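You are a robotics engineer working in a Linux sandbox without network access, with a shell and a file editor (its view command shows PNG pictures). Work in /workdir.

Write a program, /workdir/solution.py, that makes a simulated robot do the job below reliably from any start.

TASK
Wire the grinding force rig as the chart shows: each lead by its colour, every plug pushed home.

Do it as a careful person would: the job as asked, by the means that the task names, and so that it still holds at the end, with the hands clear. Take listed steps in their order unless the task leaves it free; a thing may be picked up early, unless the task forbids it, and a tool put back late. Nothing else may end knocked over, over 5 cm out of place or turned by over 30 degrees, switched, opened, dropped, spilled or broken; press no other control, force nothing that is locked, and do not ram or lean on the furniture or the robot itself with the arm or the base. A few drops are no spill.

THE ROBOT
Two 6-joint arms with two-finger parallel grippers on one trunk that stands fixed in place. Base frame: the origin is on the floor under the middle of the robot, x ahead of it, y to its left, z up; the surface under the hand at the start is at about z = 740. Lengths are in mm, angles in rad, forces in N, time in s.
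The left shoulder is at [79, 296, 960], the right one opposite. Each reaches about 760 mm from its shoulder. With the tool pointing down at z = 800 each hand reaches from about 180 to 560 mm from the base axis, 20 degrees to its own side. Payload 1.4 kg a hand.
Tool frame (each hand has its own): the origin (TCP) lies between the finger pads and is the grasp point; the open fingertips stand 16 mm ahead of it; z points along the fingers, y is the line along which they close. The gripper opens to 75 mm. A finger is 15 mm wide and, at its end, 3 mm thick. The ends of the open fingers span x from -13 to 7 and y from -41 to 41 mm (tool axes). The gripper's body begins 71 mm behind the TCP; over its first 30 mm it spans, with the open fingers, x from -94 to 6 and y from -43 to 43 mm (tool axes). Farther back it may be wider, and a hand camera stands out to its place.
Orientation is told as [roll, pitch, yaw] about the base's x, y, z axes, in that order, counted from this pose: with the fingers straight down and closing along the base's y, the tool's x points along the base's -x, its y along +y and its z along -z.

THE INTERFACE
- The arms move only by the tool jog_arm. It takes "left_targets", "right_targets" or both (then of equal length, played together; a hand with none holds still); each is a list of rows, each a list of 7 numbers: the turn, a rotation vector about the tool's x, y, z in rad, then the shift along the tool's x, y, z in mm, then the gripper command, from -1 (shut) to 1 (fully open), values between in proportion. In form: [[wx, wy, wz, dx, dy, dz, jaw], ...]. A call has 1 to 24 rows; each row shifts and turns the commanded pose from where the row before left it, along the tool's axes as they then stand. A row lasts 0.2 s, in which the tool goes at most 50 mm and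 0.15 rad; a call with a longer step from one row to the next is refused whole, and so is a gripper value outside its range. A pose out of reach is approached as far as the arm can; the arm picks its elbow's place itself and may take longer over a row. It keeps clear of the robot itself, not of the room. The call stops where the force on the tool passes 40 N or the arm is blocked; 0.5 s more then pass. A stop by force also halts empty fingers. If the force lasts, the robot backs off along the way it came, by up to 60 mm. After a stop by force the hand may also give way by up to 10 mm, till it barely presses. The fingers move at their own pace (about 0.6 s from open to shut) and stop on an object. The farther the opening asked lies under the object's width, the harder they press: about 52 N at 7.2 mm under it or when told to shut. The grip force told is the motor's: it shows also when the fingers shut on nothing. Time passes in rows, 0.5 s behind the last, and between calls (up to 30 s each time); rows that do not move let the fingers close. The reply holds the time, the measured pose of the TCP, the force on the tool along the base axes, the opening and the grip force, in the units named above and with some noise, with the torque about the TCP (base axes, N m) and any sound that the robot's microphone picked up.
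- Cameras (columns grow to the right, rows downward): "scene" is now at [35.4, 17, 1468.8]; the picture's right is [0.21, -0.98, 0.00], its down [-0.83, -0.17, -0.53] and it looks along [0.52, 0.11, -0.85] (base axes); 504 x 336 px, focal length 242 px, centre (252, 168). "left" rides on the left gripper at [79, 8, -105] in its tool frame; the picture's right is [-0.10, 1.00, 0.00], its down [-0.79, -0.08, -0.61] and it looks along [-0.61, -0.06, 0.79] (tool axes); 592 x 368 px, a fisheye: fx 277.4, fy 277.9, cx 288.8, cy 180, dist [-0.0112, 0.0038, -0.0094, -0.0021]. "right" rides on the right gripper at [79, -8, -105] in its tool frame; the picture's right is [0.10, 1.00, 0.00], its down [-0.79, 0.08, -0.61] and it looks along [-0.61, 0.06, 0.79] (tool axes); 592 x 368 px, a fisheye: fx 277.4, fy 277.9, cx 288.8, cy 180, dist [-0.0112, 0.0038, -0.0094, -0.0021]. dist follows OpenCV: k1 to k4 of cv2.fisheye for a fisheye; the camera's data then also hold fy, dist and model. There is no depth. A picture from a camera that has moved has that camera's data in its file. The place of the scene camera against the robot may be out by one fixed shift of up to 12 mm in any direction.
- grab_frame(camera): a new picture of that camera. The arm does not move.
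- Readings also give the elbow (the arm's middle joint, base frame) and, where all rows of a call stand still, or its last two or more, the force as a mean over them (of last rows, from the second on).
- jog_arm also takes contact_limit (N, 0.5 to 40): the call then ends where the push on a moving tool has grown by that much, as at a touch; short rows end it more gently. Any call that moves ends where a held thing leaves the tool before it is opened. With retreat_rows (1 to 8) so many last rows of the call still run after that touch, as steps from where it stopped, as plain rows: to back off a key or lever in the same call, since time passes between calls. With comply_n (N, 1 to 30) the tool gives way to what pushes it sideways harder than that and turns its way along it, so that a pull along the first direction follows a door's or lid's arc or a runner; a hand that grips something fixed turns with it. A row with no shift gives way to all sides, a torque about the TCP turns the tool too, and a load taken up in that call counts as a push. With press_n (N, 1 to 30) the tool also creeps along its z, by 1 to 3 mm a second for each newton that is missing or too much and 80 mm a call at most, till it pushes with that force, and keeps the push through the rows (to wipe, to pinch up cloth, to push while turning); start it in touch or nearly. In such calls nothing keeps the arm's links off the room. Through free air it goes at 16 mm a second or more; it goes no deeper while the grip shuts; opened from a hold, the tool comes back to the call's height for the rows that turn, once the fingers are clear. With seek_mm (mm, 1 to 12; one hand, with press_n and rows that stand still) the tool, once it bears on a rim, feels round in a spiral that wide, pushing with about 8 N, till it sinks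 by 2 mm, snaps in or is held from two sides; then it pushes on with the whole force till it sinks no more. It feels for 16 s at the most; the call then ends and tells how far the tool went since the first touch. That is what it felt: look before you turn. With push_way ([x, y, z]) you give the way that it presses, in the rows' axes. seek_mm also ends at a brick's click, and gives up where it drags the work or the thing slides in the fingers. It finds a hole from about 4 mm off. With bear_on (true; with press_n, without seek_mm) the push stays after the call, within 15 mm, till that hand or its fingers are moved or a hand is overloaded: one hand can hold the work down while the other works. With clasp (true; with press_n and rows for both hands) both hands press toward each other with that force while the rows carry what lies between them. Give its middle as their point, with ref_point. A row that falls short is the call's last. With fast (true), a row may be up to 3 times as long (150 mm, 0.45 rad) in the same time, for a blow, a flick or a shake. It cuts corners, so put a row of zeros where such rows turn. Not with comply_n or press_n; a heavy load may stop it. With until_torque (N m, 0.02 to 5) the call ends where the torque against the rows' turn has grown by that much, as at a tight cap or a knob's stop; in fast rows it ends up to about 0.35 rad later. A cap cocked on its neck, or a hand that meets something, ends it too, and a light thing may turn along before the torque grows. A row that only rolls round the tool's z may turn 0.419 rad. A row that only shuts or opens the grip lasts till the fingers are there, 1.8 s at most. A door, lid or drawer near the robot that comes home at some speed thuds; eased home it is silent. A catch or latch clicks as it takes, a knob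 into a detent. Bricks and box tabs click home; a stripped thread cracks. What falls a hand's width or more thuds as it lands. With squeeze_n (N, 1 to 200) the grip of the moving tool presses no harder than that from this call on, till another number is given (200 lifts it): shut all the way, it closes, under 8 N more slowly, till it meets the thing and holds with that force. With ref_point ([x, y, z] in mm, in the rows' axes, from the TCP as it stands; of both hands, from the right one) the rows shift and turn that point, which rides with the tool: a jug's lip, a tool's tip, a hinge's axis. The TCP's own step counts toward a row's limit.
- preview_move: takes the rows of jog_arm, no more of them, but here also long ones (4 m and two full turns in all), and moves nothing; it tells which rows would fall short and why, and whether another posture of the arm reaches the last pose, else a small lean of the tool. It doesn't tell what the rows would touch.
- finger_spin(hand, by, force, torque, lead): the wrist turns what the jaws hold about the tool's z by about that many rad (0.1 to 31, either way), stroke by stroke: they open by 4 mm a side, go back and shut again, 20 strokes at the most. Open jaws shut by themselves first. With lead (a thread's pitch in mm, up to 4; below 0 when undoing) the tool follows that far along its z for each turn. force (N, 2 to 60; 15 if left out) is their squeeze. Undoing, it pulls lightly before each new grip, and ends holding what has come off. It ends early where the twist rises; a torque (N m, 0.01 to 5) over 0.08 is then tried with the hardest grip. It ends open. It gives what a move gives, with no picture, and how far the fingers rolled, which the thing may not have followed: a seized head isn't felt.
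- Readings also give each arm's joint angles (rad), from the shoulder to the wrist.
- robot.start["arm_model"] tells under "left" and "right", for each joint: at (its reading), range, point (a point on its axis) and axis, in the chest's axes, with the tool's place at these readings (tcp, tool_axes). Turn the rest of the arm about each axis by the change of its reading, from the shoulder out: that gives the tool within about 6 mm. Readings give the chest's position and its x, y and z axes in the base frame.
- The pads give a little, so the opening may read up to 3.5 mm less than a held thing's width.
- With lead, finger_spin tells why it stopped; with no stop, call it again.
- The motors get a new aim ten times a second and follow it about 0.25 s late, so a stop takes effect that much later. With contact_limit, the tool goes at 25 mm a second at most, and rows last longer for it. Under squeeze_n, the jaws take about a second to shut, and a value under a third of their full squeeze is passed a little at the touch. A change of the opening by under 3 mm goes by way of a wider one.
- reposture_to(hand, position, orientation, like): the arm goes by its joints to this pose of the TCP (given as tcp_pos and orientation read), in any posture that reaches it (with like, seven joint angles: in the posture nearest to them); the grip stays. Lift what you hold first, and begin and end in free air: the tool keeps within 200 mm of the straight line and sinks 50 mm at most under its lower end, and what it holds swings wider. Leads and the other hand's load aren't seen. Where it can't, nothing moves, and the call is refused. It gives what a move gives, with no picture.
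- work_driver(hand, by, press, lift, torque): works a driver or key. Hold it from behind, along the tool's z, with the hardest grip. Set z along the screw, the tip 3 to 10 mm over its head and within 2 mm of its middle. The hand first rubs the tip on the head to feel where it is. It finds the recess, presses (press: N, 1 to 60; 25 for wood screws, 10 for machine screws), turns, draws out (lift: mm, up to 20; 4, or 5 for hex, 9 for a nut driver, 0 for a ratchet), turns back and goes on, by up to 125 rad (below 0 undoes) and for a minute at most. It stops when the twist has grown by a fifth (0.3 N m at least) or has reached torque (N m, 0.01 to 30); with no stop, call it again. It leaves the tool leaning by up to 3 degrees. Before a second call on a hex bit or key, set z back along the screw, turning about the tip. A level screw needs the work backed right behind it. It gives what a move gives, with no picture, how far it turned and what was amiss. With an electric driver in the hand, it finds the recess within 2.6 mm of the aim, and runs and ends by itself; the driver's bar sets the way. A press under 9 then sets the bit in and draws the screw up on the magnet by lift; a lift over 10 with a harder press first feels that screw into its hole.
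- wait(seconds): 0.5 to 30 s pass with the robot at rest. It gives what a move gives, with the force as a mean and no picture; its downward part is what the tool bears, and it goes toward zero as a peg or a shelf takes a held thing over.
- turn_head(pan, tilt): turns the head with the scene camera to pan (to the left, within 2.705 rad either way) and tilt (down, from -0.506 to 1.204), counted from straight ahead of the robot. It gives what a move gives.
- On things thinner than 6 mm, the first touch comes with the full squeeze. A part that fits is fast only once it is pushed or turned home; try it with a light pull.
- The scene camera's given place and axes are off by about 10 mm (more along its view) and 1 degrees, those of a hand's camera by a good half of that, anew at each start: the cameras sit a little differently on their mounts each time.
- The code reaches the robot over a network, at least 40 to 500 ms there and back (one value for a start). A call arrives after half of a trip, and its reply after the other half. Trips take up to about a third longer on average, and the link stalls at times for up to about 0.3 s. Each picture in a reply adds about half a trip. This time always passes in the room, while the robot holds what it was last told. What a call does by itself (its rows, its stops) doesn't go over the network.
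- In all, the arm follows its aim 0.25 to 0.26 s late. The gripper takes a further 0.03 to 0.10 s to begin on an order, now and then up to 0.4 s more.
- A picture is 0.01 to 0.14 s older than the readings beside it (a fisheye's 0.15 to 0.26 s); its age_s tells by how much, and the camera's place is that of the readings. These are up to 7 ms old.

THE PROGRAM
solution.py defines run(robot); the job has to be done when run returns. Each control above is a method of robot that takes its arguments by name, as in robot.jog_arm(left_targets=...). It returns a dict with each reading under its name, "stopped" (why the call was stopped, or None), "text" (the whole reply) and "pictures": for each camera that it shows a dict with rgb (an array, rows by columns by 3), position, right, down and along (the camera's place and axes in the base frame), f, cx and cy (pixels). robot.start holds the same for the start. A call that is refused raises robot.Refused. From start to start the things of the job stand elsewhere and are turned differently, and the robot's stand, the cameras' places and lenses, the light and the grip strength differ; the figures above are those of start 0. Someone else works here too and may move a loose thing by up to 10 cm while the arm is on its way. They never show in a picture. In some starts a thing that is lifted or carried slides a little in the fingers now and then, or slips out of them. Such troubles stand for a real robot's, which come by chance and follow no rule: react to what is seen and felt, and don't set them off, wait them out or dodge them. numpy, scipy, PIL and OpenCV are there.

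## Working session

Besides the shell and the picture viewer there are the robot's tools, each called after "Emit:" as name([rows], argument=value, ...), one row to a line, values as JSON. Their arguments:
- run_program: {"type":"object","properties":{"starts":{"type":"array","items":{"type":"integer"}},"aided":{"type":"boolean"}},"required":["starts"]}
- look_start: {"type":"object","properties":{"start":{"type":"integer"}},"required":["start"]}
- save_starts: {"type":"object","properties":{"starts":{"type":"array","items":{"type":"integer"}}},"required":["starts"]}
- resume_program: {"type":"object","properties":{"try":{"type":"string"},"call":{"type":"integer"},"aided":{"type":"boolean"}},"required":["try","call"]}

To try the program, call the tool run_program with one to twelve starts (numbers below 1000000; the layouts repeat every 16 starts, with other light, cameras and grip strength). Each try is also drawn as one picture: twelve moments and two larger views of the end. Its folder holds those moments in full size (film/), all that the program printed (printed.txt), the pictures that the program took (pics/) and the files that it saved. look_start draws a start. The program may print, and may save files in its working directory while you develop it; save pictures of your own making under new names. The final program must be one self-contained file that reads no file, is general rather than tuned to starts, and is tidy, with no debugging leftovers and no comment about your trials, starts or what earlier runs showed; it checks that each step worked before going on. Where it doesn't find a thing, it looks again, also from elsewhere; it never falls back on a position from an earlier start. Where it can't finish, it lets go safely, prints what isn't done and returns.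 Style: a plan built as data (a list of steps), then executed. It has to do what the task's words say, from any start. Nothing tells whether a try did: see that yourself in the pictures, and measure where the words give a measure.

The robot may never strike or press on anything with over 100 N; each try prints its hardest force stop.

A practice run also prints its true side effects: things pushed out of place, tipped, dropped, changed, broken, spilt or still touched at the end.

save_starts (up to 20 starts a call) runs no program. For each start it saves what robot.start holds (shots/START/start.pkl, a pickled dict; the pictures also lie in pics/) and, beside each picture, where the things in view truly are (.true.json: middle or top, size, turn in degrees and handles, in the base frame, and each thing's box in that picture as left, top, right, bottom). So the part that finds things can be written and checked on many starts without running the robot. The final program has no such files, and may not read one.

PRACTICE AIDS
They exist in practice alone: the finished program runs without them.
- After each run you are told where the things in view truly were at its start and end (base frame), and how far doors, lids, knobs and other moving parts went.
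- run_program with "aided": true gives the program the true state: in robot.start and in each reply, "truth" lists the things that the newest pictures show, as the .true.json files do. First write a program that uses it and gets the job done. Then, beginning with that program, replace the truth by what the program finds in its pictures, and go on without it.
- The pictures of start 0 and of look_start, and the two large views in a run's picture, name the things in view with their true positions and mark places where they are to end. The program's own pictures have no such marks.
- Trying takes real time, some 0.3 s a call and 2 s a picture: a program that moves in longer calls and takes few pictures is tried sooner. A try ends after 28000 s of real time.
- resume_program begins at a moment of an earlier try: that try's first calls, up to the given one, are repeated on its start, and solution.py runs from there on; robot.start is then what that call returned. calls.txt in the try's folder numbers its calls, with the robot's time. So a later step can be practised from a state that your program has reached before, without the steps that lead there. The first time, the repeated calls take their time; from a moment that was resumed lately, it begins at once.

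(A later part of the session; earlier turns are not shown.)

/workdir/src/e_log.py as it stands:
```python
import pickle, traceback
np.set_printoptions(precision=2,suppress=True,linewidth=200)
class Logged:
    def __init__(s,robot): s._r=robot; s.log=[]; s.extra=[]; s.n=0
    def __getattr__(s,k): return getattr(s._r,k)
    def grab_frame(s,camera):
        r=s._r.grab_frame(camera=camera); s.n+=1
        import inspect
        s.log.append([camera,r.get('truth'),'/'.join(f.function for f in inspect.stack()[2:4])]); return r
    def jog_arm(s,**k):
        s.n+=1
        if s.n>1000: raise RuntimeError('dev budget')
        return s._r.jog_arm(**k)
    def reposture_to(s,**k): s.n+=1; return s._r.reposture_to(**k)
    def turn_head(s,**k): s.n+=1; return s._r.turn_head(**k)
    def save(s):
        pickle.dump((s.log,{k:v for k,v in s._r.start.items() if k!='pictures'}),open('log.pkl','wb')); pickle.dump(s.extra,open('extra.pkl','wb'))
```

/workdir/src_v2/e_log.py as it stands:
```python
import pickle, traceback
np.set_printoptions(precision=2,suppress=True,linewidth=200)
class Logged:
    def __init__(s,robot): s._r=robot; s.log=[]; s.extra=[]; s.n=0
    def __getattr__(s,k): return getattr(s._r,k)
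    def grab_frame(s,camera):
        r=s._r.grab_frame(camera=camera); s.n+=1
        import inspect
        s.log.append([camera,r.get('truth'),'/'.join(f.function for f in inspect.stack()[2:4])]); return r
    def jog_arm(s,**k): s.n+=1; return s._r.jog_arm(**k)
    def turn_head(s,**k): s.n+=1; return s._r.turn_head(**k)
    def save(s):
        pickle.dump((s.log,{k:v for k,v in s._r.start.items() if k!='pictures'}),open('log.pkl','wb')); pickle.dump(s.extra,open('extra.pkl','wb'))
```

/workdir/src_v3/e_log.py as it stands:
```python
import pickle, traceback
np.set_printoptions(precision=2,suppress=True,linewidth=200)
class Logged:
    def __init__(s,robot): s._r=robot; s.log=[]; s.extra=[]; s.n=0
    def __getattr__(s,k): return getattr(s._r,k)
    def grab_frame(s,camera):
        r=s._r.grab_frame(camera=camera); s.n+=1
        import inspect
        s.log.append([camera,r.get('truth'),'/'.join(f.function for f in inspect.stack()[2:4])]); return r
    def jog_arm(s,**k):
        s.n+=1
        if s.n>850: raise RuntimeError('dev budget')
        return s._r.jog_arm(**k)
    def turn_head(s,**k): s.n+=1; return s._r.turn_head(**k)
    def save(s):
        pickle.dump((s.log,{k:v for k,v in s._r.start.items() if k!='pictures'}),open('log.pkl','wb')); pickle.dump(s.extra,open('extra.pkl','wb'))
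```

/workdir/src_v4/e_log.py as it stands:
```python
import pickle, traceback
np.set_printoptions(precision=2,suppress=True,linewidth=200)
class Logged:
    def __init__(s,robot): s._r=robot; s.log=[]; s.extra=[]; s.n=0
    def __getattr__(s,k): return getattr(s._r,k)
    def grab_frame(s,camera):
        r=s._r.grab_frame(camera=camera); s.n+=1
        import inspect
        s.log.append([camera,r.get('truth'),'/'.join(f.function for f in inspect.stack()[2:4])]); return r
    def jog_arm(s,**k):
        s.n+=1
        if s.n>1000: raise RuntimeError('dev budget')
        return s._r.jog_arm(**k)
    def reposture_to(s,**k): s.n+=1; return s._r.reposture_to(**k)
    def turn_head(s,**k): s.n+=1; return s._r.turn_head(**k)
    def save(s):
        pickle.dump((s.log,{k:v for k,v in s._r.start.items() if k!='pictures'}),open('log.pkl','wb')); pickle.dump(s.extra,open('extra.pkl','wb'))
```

```bash
cd /workdir && for s in 4 36 52 68; do echo == $s; grep -v -E 'lag|hold|ring|clutter' runs/042_start$s/trace.txt | cut -c1-140 | sed -n '3,$p' | grep -v -E 'nudge (8|10|12|14) |push|before|  in |rest'; done
```

```text
== 4
   UNDER force plate -1 0.11 pic 11
   nudge 16 4.705834707377934 -5.889897870227153 2.885508783565001 [-13.6 -14.3   1.2]
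   nudge 18 5.028756598876605 -6.675705374893105 3.186555256267525 [-14.3 -14.9   0.3]
   nudge 20 5.592146234281751 -7.07276824977742 3.5331324121074204 [-14.4 -17.4   0.3]
   nudge 22 5.998742535480337 -7.460740577327028 3.8757446365566466 [-17.  -19.2   0.6]
      ! 39 stopped in row 2 (left hand): the force on the tool passed its limit at 40 N (the readings are from after the stop); the commande
   relocate force plate
   moved [ 0.82 10.85 -0.07]
   UNDER force plate -1 0.11 pic 15
   nudge 16 3.7797344649675217 -6.651163814049312 3.5510350771456842 [-11.9 -13.5  -1. ]
   nudge 18 4.029045372587391 -7.287773378194538 4.0985396664249265 [-11.8 -15.2  -2.3]
   nudge 20 4.3302057415161554 -7.41005032992891 4.257582094716781 [-14.6 -17.7  -1. ]
   nudge 22 4.6764037494629545 -8.079542546996366 4.690414102280329 [-15.5 -17.3  -2.1]
   nudge 24 25.25481568717725 -39.81693178067324 24.687699137202912 [-13.7 -11.1   2.1]
   relocate force plate
   moved [ 1.8  17.   -0.13]
   UNDER force plate -1 0.11 pic 19
   nudge 16 2.2248882448855425 -6.049789368493984 5.308788823088435 [-16.2 -12.9   0.5]
   nudge 18 2.658701433698409 -6.0787901698453926 5.654456051160537 [-16.  -13.9   0.1]
   nudge 20 2.972044938533864 -6.3537481388190775 5.974816287003705 [-18. -15.   1.]
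      ! 84 stopped in row 2 (left hand): the arm was blocked (hand on something outside); the commanded pose is now the measured one
   relocate force plate
   moved [-0.49  0.22 -0.  ]
   UNDER force plate -1 0.11 pic 23
   nudge 16 2.843566999888885 -4.588936646434588 4.373817571515815 [-18.  -13.2   1.9]
   nudge 18 3.15391721011364 -4.9691943591042245 4.780454003989007 [-18.7 -15.1   0.1]
   nudge 20 3.502238664056193 -5.309755293575141 5.091830459942457 [-21.3 -14.9   1.2]
      ! 106 stopped in row 2 (left hand): the arm was blocked (hand on something outside); the commanded pose is now the measured one
   relocate force plate
   moved [ 0.24 -0.02 -0.  ]
   UNDER force plate -1 0.11 pic 27
   nudge 16 2.4274389743900953 -5.362081152934689 4.369058324596267 [-16.8 -12.8   1. ]
   nudge 18 2.8050000233536707 -5.435957116371433 4.938414475998343 [-18.3 -14.7   0.8]
   nudge 20 3.287790360341434 -5.87845104194678 5.268170632330225 [-19.8 -15.4   0.6]
      ! 127 stopped in row 2 (left hand): the arm was blocked (hand on something outside); the commanded pose is now the measured one
   relocate force plate
   moved [ 0.07 -0.19  0.  ]
   UNDER force plate -1 0.11 pic 31
   nudge 16 2.5802838244178252 -3.695917537877001 5.247303863092611 [-15.7 -14.1  -0.5]
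   nudge 18 2.7524669228221534 -4.142797963574453 5.24909055008311 [-18.2 -14.1   2.2]
   nudge 20 3.3107583412143637 -4.44338937043123 5.935430570108451 [-19.4 -15.    1.1]
   nudge 22 3.725634369314133 -4.788532991903808 6.359610744550082 [-20.4 -16.9   0.1]
      ! 149 stopped in row 2 (left hand): the arm was blocked (hand on something outside); the commanded pose is now the measured one
   relocate force plate
   moved [-0.26  0.14 -0.  ]
   UNDER force plate -1 0.11 pic 35
   nudge 16 2.731096867484051 -4.279701226568888 4.552119293896681 [-16.1 -13.5   1.6]
   nudge 18 2.9378406448034884 -4.819898578367907 5.008915208400481 [-17.8 -14.1   0.7]
   nudge 20 3.322261746009094 -5.172458686943651 5.489848329014535 [-19.6 -15.2   0.9]
      ! 170 stopped in row 2 (left hand): the arm was blocked (hand on something outside); the commanded pose is now the measured one
   relocate force plate
   moved [ 0.03 -0.04 -0.  ]
== 36
   UNDER force plate -1 0.11 pic 11
   nudge 16 5.963502328128054 -5.701314835663099 2.754627130660083 [-12.7 -15.1   1.3]
   nudge 18 6.290234376527677 -6.166950343861154 2.8826999671363183 [-13.5 -15.9   1.1]
   nudge 20 6.680636118219828 -6.726099346851779 2.9939008019121047 [-15.5 -18.8   1.8]
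   nudge 22 20.433016553222323 -25.733192493104507 12.363755391923632 [ -8.2 -11.   -1.6]
   relocate force plate
   moved [ 0.79 16.92 -0.11]
   UNDER force plate -1 0.11 pic 15
   nudge 16 4.076690186395454 -5.422541371272206 3.6883597118784337 [-18.4 -14.5   5.2]
   nudge 18 4.423192326765966 -5.6022473390404315 4.601158704954855 [-19.4 -14.4   3.1]
   nudge 20 4.91402171625192 -5.946502593058596 4.893054189988106 [-22.6 -17.3   4.7]
      ! 61 stopped in row 2 (left hand): the arm was blocked (hand on something outside); the commanded pose is now the measured one
   relocate force plate
   moved [ 2.89 13.94 -0.1 ]
   UNDER force plate -1 0.11 pic 19
   nudge 16 2.799199992373419 -5.28218249002045 5.978205904923016 [-17.2 -13.4   0.9]
   nudge 18 3.32503957061624 -5.637758888352091 6.39713379520515 [-19.2 -15.5   1.7]
   nudge 20 3.660897230636759 -5.938674302620093 6.633463764607313 [-20.8 -15.6   1.9]
   nudge 22 3.7457532679326593 -6.430560869637082 7.073658592777861 [-21.7 -17.7   0.6]
      ! 84 stopped in row 2 (left hand): the arm was blocked (hand on something outside); the commanded pose is now the measured one
   relocate force plate
   moved [-1.02 -0.97 -0.  ]
   UNDER force plate -1 0.11 pic 23
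   nudge 16 3.9559994260520983 -5.666751442981519 5.291357182591241 [-16.3 -12.    1.5]
   nudge 18 4.645489207779166 -5.872633414985729 5.84277697273501 [-18.1 -13.2   2.2]
   nudge 20 4.919334957160455 -6.265109772857619 6.160554684766339 [-20.1 -15.7   0.7]
      ! 106 stopped in row 2 (left hand): the arm was blocked (hand on something outside); the commanded pose is now the measured one
   relocate force plate
   moved [-0.46  0.06  0.  ]
   UNDER force plate -1 0.11 pic 27
   nudge 16 4.601788435040405 -5.80583118205464 5.035255870126434 [-17.7 -11.9   1.7]
   nudge 18 5.271384280693776 -6.284152358549894 6.220567302823042 [-18.9 -14.1   1.1]
   nudge 20 5.586468727221078 -6.467544953194298 6.618659260024629 [-20.4 -15.7   0.8]
   nudge 22 5.858679486317964 -6.883844411545551 6.809415331571245 [-22.7 -17.1   1. ]
      ! 129 stopped in row 2 (left hand): the arm was blocked (hand on something outside); the commanded pose is now the measured one
   relocate force plate
   moved [ 1.13  0.26 -0.  ]
   UNDER force plate -1 0.11 pic 31
   nudge 16 3.357530287547774 -5.01936047771451 4.990190946811936 [-17.8 -13.7   2.1]
   nudge 18 3.7747179035541794 -5.293350955190626 5.462801509215296 [-19.4 -15.4   1.5]
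   nudge 20 4.28988535221305 -5.45135085536107 6.032720112399375 [-22.8 -16.4   2.4]
   nudge 22 4.692135555905928 -5.874980809702266 6.619515598229668 [-22.4 -17.1   2.7]
   nudge 24 4.979401109069722 -6.298494434314824 7.021933741410521 [-24.1 -18.3   1.2]
   nudge 26 75.13248883252002 -67.20459954699277 139.4853289788581 [-0.2  0.6  0.3]
   relocate force plate
   moved [ 4.99 16.28 -0.12]
   UNDER force plate -1 0.0946695538347267 pic 35
   nudge 16 2.974139134578934 -6.241612456400004 5.081907253587019 [-17.6 -12.    0.4]
      ! 173 stopped in row 2 (left hand): the arm was blocked (hand on something outside); the commanded pose is now the measured one
   relocate force plate
   moved [-1.05 -0.62 -0.01]
== 52
   UNDER force plate -1 0.11 pic 11
   nudge 16 5.998495218102136 -4.8554132466376245 4.528232954666009 [-13.3 -14.6   2.5]
   nudge 18 6.214987568440868 -5.169102642687209 4.720372221171942 [-15.5 -17.1   3.1]
   nudge 20 6.954576761961217 -5.595205488199002 4.840201854684892 [-16.3 -18.1   2.2]
      ! 39 stopped in row 2 (left hand): the arm was blocked (hand on something outside); the commanded pose is now the measured one
   relocate force plate
   moved [ 1.59 19.37 -0.12]
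   UNDER force plate -1 0.11 pic 15
   nudge 16 3.4133054883786746 -3.8066899071988076 4.18825773220567 [-14.8 -14.4   0.7]
   nudge 18 3.7107797383126213 -4.16521836999351 4.436054203637809 [-17.4 -15.2   0.4]
   nudge 20 4.281867197528191 -4.632321143470976 4.852717339350647 [-17.8 -16.4   0.5]
      ! 61 stopped in row 2 (left hand): the arm was blocked (hand on something outside); the commanded pose is now the measured one
   relocate force plate
   moved [ 0.98  9.49 -0.08]
   UNDER force plate -1 0.11 pic 19
   nudge 16 4.355340720158354 -5.68293249910999 6.830939647243895 [-17.4 -13.5   1.8]
   nudge 18 4.79431672260129 -5.804337782391901 7.495276033729397 [-19.1 -14.1   1.5]
   nudge 20 5.150004302444483 -6.238157901714992 7.943557310016104 [-20.4 -16.3   1.9]
   nudge 22 5.367289249504092 -6.871763737301312 8.493075410466759 [-21.1 -16.4   1.1]
      ! 84 stopped in row 2 (left hand): the arm was blocked; the commanded pose is now the measured one
   relocate force plate
   moved [ 3.19 13.26 -0.1 ]
   UNDER force plate -1 0.11 pic 23
   nudge 16 3.809253415078917 -6.384183921530648 4.493648782594391 [-18.2 -10.5   3.8]
   nudge 18 4.218111151338574 -6.789985421508647 5.11497953896378 [-20.4 -12.4   3.6]
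   nudge 20 4.754515647270477 -6.858493142103261 5.553035407824154 [-21.3 -12.7   2.1]
   nudge 22 5.331956244932366 -7.219646521074274 5.958250919327838 [-25.5 -14.2   4.6]
      ! 107 stopped in row 2 (left hand): the arm was blocked; the commanded pose is now the measured one
   relocate force plate
   moved [ 5.65 12.63 -0.1 ]
   UNDER force plate -1 0.018422250872668633 pic 27
== 68
   UNDER force plate -1 0.11 pic 11
   nudge 16 5.445434651714713 -4.970756432072418 6.12147676751556 [-13.8 -15.6   3.8]
   nudge 18 5.955932593507729 -5.399814700327393 6.577016438695864 [-17.6 -15.8   2.9]
   nudge 20 6.4322619734036675 -5.804837562697404 6.937690008174968 [-16.5 -17.5   1.7]
      ! 39 stopped in row 2 (left hand): the force on the tool passed its limit at 40 N (the readings are from after the stop); the commande
   relocate force plate
   moved [ 0.19  8.28 -0.05]
   UNDER force plate -1 0.11 pic 15
   nudge 16 5.167906410001461 -5.331856641615247 4.691103240298844 [-15.2 -15.4   1.5]
   nudge 18 5.673117568868128 -5.824248266153411 4.8778860040582686 [-16.5 -16.5   1.3]
   nudge 20 6.0484552213178056 -6.176300515812671 5.273977494129781 [-18.2 -18.1   1.8]
   nudge 22 6.423452990281193 -6.3924368285352475 5.560957493886235 [-19.2 -20.1   2.8]
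   nudge 24 73.16215832323077 -63.939398474794416 104.46441908861209 [ 0.9 -0.5 -0.7]
   relocate force plate
   moved [ 3.74 20.08 -0.14]
   UNDER force plate -1 0.11 pic 19
   nudge 16 2.2242976556303216 -6.486411829743011 4.01707209486608 [-13.6 -12.9  -0.2]
   nudge 18 2.6148091509021865 -6.841706572812851 4.237584262244127 [-16.  -12.8   0.5]
      ! 83 stopped in row 2 (left hand): the arm was blocked (hand on something outside); the commanded pose is now the measured one
   relocate force plate
   moved [-1.26 -0.74 -0.  ]
   UNDER force plate -1 0.11 pic 23
   nudge 16 3.6780112679716668 -6.1805110177720675 4.382160828589349 [-17.5 -14.3   2.8]
   nudge 18 3.8564178846389128 -6.286686649176945 4.666109087308996 [-19.2 -14.9   1.5]
   nudge 20 4.251015320358039 -6.6348335667056615 4.97367880105196 [-20.6 -16.4   2. ]
   nudge 22 4.754549553057885 -6.972782042084419 5.761467092231783 [-21.1 -17.1   0.6]
      ! 106 stopped in row 2 (left hand): the arm was blocked; the commanded pose is now the measured one
   relocate force plate
   moved [ 5.26 14.47 -0.1 ]
   UNDER force plate -1 0.11 pic 27
   nudge 16 1.5266961207454504 -5.986618146027083 3.4078075089673803 [-17.  -10.    2.5]
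   nudge 18 2.0427010411493174 -6.492685999070563 3.3816141271609013 [-19.9 -11.7   6.1]
   nudge 20 2.306566713928913 -6.804860867883434 3.8185158885457895 [-18.9 -12.6   2.2]
   nudge 22 2.7874303957434488 -6.8862829327909845 4.0902557815633145 [-23.3 -14.6   3.5]
      ! 128 stopped in row 2 (left hand): the arm was blocked (hand on something outside); the commanded pose is now the measured one
   relocate force plate
   moved [ 1.44  8.14 -0.08]
   UNDER force plate -1 0.0501106788266385 pic 31
   nudge 16 2.886233571782976 -5.74739567297357 5.570944104919363 [-18.3 -10.1   1.6]
   nudge 18 3.342924898755421 -5.854316880467841 6.049927430152479 [-21.4 -10.6   1.7]
   nudge 20 3.634395164868614 -6.25112868654482 6.261273209230126 [-22.  -12.5   1.9]
      ! 150 stopped in row 2 (left hand): the arm was blocked (hand on something outside); the commanded pose is now the measured one
   relocate force plate
   moved [ 0.11 -0.04  0.  ]
   UNDER force plate -1 0.052081622076875 pic 35
   nudge 16 3.2216904466471594 -6.749186681583429 7.212861025517213 [-21.7 -11.1   4.1]
   nudge 18 3.688758112454148 -6.8997998424133 7.6933511141011195 [-23.8 -12.    3.4]
   nudge 20 3.960355916027737 -7.208829305462446 8.096696916519818 [-25.3 -12.8   3.3]
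   nudge 22 4.244805005013058 -7.322144140845645 8.592481850712261 [-25.6 -14.2   2.2]
      ! 173 stopped in row 2 (left hand): the arm was blocked (hand on something outside); the commanded pose is now the measured one
   relocate force plate
   moved [ 0.01 -0.11 -0.  ]
```

```bash
cd /workdir && ls && wc -l src/*.py && cat mk.sh && cat src/p0*.py src/p1*.py
```

```text
dev.py
ed.py
mk.sh
mont.py
old
pics
runs
shots
show.py
show2.py
solution.py
src
src_v1
src_v2
src_v3
src_v4
start0
t_aim.py
t_bar.py
t_bar2.py
t_c.py
t_down.py
t_e.py
t_el.py
t_el2.py
t_f.py
t_f2.py
t_face.py
t_h.py
t_h2.py
t_id.py
t_id2.py
t_ins.py
t_l.py
t_m.py
t_n.py
t_o.py
t_o2.py
t_p.py
t_q.py
t_r.py
t_s.py
t_sh.py
t_tr.py
t_w.py
t_w2.py
t_x.py
v
   12 src/e_collect.py
   14 src/e_id.py
   17 src/e_log.py
   12 src/e_prev.py
   32 src/e_push.py
   21 src/e_settle.py
    9 src/e_try.py
    7 src/e_unc.py
   84 src/p0_head.py
  225 src/p1_arm.py
  108 src/p2_view.py
  113 src/p3_rings.py
  182 src/p4_rig.py
  268 src/p5_leads.py
  702 src/p6_job.py
 1806 total
#!/bin/bash
cd /workdir; cat src/p*.py src/e_log.py src/e_$1.py > solution.py; python3 -m pyflakes solution.py 2>/dev/null | head; python3 -c "import solution"
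"""Wire the grinding force rig as its chart shows.

Lengths are in mm, angles in rad, forces in N, all in the robot's base frame.
"""
from collections import namedtuple
from contextlib import suppress
from itertools import combinations, product

import cv2
import numpy as np
from scipy.optimize import least_squares, minimize
from scipy.spatial.transform import Rotation

UP = np.array([0.0, 0.0, 1.0])
TABLE = 740.0

# The chart: each lead's two sockets, the left one first.
CHART = {
    "red": (("force plate", "X"), ("amplifier", "B")),
    "green": (("force plate", "Y"), ("amplifier", "C")),
    "blue": (("force plate", "Z"), ("amplifier", "A")),
    "white": (("amplifier", "OUT"), ("logger", "FORCE")),
    "yellow": (("logger", "HEAT"), ("heat probe", "OUT")),
}

# The rig from left to right: box size, and each socket's place to the right of the front's middle.
Box = namedtuple("Box", "width depth height sockets")
RIG = {
    "force plate": Box(170, 110, 99, {"X": -45, "Y": 0, "Z": 45}),
    "amplifier": Box(220, 180, 85, {"A": -80, "B": -35, "C": 10, "OUT": 80}),
    "logger": Box(150, 120, 85, {"FORCE": -35, "HEAT": 35}),
    "heat probe": Box(90, 90, 70, {"OUT": 0}),
}
SOCKET_Z = TABLE + 40
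DEVICES_OF = {"left": ("force plate", "amplifier"), "right": ("heat probe", "logger", "amplifier")}


class Trouble(Exception):
    """A step did not work."""


# ---------------------------------------------------------------- geometry

def unit(v):
    return v / (np.linalg.norm(v, axis=-1, keepdims=True) + 1e-12)


def wrap(angle):
    return (angle + np.pi) % (2 * np.pi) - np.pi


def heading(yaw):
    return np.array([np.cos(yaw), np.sin(yaw), 0.0])


def rightward(yaw):
    return heading(yaw - np.pi / 2)


def bearing(v):
    return np.arctan2(v[..., 1], v[..., 0])


def apart(a, b):
    """Distance seen from above."""
    return np.linalg.norm(a[..., :2] - b[..., :2], axis=-1)


def turn(rotvec):
    return Rotation.from_rotvec(rotvec).as_matrix()


def turn_between(a, b):
    """Rotation vector, in the base frame, that takes orientation a to b."""
    return Rotation.from_matrix(b @ a.T).as_rotvec()


FINGERS_DOWN = np.diag([-1.0, 1.0, -1.0])


def attitude(yaw, pitch=0.0, roll=0.0):
    """Tool axes: fingers swung forward by pitch, rolled about the heading, facing yaw."""
    return Rotation.from_euler("yxz", [-pitch, roll, yaw]).as_matrix() @ FINGERS_DOWN


# ---------------------------------------------------------------- arms

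# Sections of a finger along the tool's z: (z, x of its front edge, thickness); its rear edge is at x = 5.5.
FINGER = ((16, -4.5, 2.5), (-4, -32, 5.9), (-45, -62, 32))
JOINTS, ELBOW = [0, 1, 3, 4, 5, 6], 2
TRUNK = np.array([215.0, 440.0, 875.0])  # the robot's own block reaches up to this x, |y| and z
STIFFNESS = np.array([80.0, 80.0, 80.0, 10.0, 10.0, 10.0])  # N m / rad
# What the readings leave out, with usual values and their spread: each joint's offset, sag (rad / N m)
# and backlash; the camera's shift and turn on its mount; the arm's height.
OFFSET, SAG, BACKLASH = slice(0, 6), slice(6, 12), slice(12, 18)
MOUNT_SHIFT, MOUNT_TURN, HEIGHT = slice(18, 21), slice(21, 24), 24
ERROR_USUAL = np.r_[np.zeros(6), 0.05 / STIFFNESS, np.array([1.5, 0.4, 0.4, 1.2, 1.2, 1.3]) / 1000, np.zeros(6), 4.8]
ERROR_SPREAD = np.r_[np.repeat([0.01, 0.05], 3), 0.015 / STIFFNESS, np.full(6, 0.0006), np.repeat([6, 0.012], 3), 1.5]


class Chain:
    """Kinematics of one arm; forward() also takes stacks of joint vectors."""

    def __init__(self, start, side):
        model, chest = start["arm_model"][side], np.array(start["chest position"])
        self.home = np.array(model["at"])[JOINTS]
        self.limits = np.array(model["range"])[JOINTS]
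        self.limits[ELBOW] = 0.74, 2.86  # stretched farther, the arm sways; folded farther, it nears its own shoulder
        self.points = np.array(model["point"])[JOINTS] + chest
        self.axes = unit(np.array(model["axis"])[JOINTS])
        self.cross = np.array([np.cross(np.eye(3), axis) for axis in self.axes])
        self.tcp = np.array(model["tcp"]) + chest
        self.tool = Rotation.from_matrix(np.array(model["tool_axes"]).T).as_matrix()

    def forward(self, q):
        """TCP, tool axes, and each joint's axis and point."""
        angle = (q - self.home)[..., None, None]
        turns = np.eye(3) + np.sin(angle) * self.cross + (1 - np.cos(angle)) * (self.cross @ self.cross)
        rot = np.broadcast_to(np.eye(3), turns.shape[:-3] + (3, 3))
        shift, axes, points = 0.0, [], []
        for j in range(6):
            axes.append(rot @ self.axes[j])
            points.append(rot @ self.points[j] + shift)
            rot = rot @ turns[..., j, :, :]
            shift = points[-1] - rot @ self.points[j]
        return rot @ self.tcp + shift, rot @ self.tool, np.stack(axes, -2), np.stack(points, -2)

    def weight_torque(self, q):
        """Rough torque (N m) of the links' weight on each joint."""
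        tcp, rot, axes, points = self.forward(q)
        masses = [(1, 1.0, points[..., 2, :]), (2, 1.0, points[..., 3, :]),
                  (5, 1.0, tcp + rot @ np.array([-40.0, 0.0, -120.0]))]
        torque = 0.0
        for last_joint, kg, centre in masses:
            moment = np.cross(centre[..., None, :] - points, -0.00981 * kg * UP)
            torque = torque + (moment * axes).sum(-1) * (np.arange(6) <= last_joint)
        return torque

    def inverse(self, p, rot, q):
        """Joints near q for this pose, and how far (mm) they miss it."""
        weight = np.repeat([1.0, 200.0], 3)
        for _ in range(40):
            at, now, axes, points = self.forward(q)
            error = np.r_[p - at, turn_between(now, rot)] * weight
            if np.linalg.norm(error) < 0.005:
                break
            jac = np.hstack([np.cross(axes, at - points), axes]).T * weight[:, None]
            step = np.linalg.solve(jac.T @ jac + 10 * np.eye(6), jac.T @ error)
            q = np.clip(q + step * min(1.0, 0.4 / (abs(step).max() + 1e-9)), *self.limits.T)
        return q, np.linalg.norm(error)


class Arm:
    """One arm, moved in true coordinates by way of its calibrated errors."""

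    def __init__(self, robot, side):
        self.robot, self.side = robot, side
        self.chain = Chain(robot.start, side)
        self.sign = 1 if side == "left" else -1
        # Joint offsets turn the hand, but hardly shift it in the middle of its workspace.
        self.middle = np.array([420.0, self.sign * 280, 820])
        self.middle_q = self.chain.inverse(self.middle, FINGERS_DOWN, self.chain.home)[0]
        self.errors = ERROR_USUAL.copy()
        self.opening = 75.0
        self.snapped = False
        self.q, self.slack = self.chain.home, np.zeros(6)
        self.take_reply(robot.start)
        self.command = self.reading
        picture = robot.start["pictures"][side]
        p, rot = self.reading
        self.mount = rot.T @ (picture["position"] - p), rot.T @ camera_axes(picture)

    def take_reply(self, reply):
        self.reply = reply
        rot = Rotation.from_euler("xyz", reply[self.side + "_orientation"]).as_matrix() @ FINGERS_DOWN
        self.reading = np.array(reply[self.side + "_tcp_pos"]), rot
        self.pass_through(self.chain.inverse(*self.reading, np.array(reply[self.side + "_joint angles"])[JOINTS])[0])
        self.width, self.force = reply[self.side + "_width"], np.array(reply[self.side + "_force"])

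    def pass_through(self, q):
        """Note that the motors have turned to q, and which way their backlash is taken up (-1 to 1)."""
        self.slack = np.clip(self.slack + (q - self.q) / 0.0015, -1, 1)
        self.q = q

    def bend(self, q, slack, errors):
        return errors[OFFSET] + errors[SAG] * self.chain.weight_torque(q) - errors[BACKLASH] * slack

    def shift(self, errors):
        return self.middle - self.chain.forward(self.middle_q + errors[OFFSET])[0] + errors[HEIGHT] * UP

    def tool_pose(self, q, slack, errors):
        p, rot = self.chain.forward(q + self.bend(q, slack, errors))[:2]
        return p + self.shift(errors), rot

    def camera_mount(self, errors):
        return self.mount[0] + errors[MOUNT_SHIFT], self.mount[1] @ turn(errors[MOUNT_TURN])

    def camera_pose(self, q, slack, errors):
        p, rot = self.tool_pose(q, slack, errors)
        place, axes = self.camera_mount(errors)
        return p + rot @ place, rot @ axes

    @property
    def pose(self):
        return self.tool_pose(self.q, self.slack, self.errors)

    def where(self, point):
        p, rot = self.pose
        return p + rot @ point

    def solve(self, p, rot, slack=0.0, exact=True):
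        """Joint readings at which the tool truly has this pose (or nearly, if not exact); None if out of reach."""
        bent, miss = self.chain.inverse(p - self.shift(self.errors), rot, self.chain.home)
        q = bent
        for _ in range(3):
            q = bent - self.bend(q, slack, self.errors)
        within = np.clip(q, *(self.chain.limits + [0.06, -0.06]).T)
        reached = miss + 100 * abs(q - within).max() < (0.5 if exact else 15)
        return within if reached and not self.meets_trunk(*self.chain.forward(within)[:2]) else None

    def meets_trunk(self, p, rot, margin=0.0):
        return any((abs(point) < TRUNK + margin).all() for point in (p, p + rot @ self.mount[0]))

    def aim(self, p, rot, slack=0.0, exact=True):
        q = self.solve(p, rot, slack, exact)
        if q is None:
            raise Trouble(f"the {self.side} arm does not reach {np.round(p)}")
        return q

    def lead_for(self, q, force, point):
        """How far the soft joints' aim has to lead for a force at a point of the tool."""
        p, rot, axes, points = self.chain.forward(q)
        return np.cross(axes, p + rot @ point - points) @ force / 1000 / STIFFNESS

    def play(self, poses, step=48.0):
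        """Go straight through poses of the motors' own frame; return why the call stopped, if it did."""
        rows, (p0, rot0) = [], self.command
        jaw = float(np.clip(self.opening / 37.5 - 1, -1, 1))
        for p, rot in poses:
            spin = turn_between(rot0, rot)
            count = int(max(np.linalg.norm(p - p0) / step, np.linalg.norm(spin) / 0.14)) + 1
            for k in range(count):
                axes = turn(spin * k / count) @ rot0
                rows.append([*map(float, spin @ axes / count), *map(float, (p - p0) @ axes / count), jaw])
            p0, rot0 = p, rot
        for first in range(0, len(rows), 24):
            self.take_reply(self.robot.jog_arm(**{self.side + "_targets": rows[first:first + 24]}))
            self.snapped |= "snap" in self.reply["text"]
            for l in self.reply["text"].split("\n"): #D
                if "heard" in l or "stopped" in l or "reach" in l: print("      !", self.robot.n, l) #D
            if self.reply["stopped"]:
                self.command = self.reading
                return self.reply["stopped"]
        self.command = p0, rot0
        return None

    def trace(self, targets, step=48.0):
        """Aim the motors at one joint target after the other."""
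        return self.play([self.chain.forward(q)[:2] for q in targets], step)

    def go(self, *poses, rest=1, step=35.0):
        targets = [self.aim(*pose, exact=False) for pose in poses]
        for q in targets[:-1]:
            self.pass_through(q)
        if self.trace(targets + targets[-1:] * rest, step):
            raise Trouble(f"the {self.side} arm was stopped: {self.reply['stopped']}")

    def creep(self, point, goal, way, gaps, last=np.inf):
        """Bring a point of the tool toward a goal in short straight steps, each mending the last one's error.

        Returns how far the point is then short of its last aim, and how far aside of it.
        """
        for last, gap in zip([last, *gaps], gaps):
            error = goal - gap * way - self.where(point)
            ahead = error @ way
            step = min(ahead, last - gap + 1) * way + 0.85 * (error - ahead * way)
            if self.play([(self.command[0] + step * min(1.0, 25 / np.linalg.norm(step)), self.command[1])]):
                raise Trouble(f"the {self.side} arm was stopped: {self.reply['stopped']}")
        error = goal - gaps[-1] * way - self.where(point)
        return error @ way, np.linalg.norm(np.cross(error, way))

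    @property
    def astray(self):
        """Whether the hand is far from its command: it is held back, or the robot has cut a move short."""
        (p, rot), (at, now) = self.command, self.reading
        return np.linalg.norm(p - at) > 20 or np.linalg.norm(turn_between(now, rot)) > 0.1

    def start_afresh(self):
        """In free air: give the arm a command outright, a little above where it is, to count on from."""
        p, rot = self.reading[0] + 15 * UP, self.reading[1]
        self.take_reply(self.robot.reposture_to(
            hand=self.side, position=p.tolist(), like=self.reply[self.side + "_joint angles"],
            orientation=Rotation.from_matrix(rot @ FINGERS_DOWN).as_euler("xyz").tolist()))
        self.command = self.reading if self.reply["stopped"] else (p, rot)

    def set_opening(self, opening):
        """Open or shut the fingers; a stop by force halts them, so they are told again."""
        self.opening = opening
        for _ in range(3):
            if not self.play([self.command] * 2):
                break

    def look(self):
        picture = self.robot.grab_frame(camera=self.side)["pictures"][self.side]
        print('      lag', np.round(self.command[0] - self.reading[0], 1), np.round(turn_between(self.reading[1], self.command[1]), 3)) #D
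        rot = camera_axes(picture) @ self.mount[1].T
        q = self.chain.inverse(picture["position"] - rot @ self.mount[0], rot, self.q)[0]
        return View(picture, self, q, self.slack)
```

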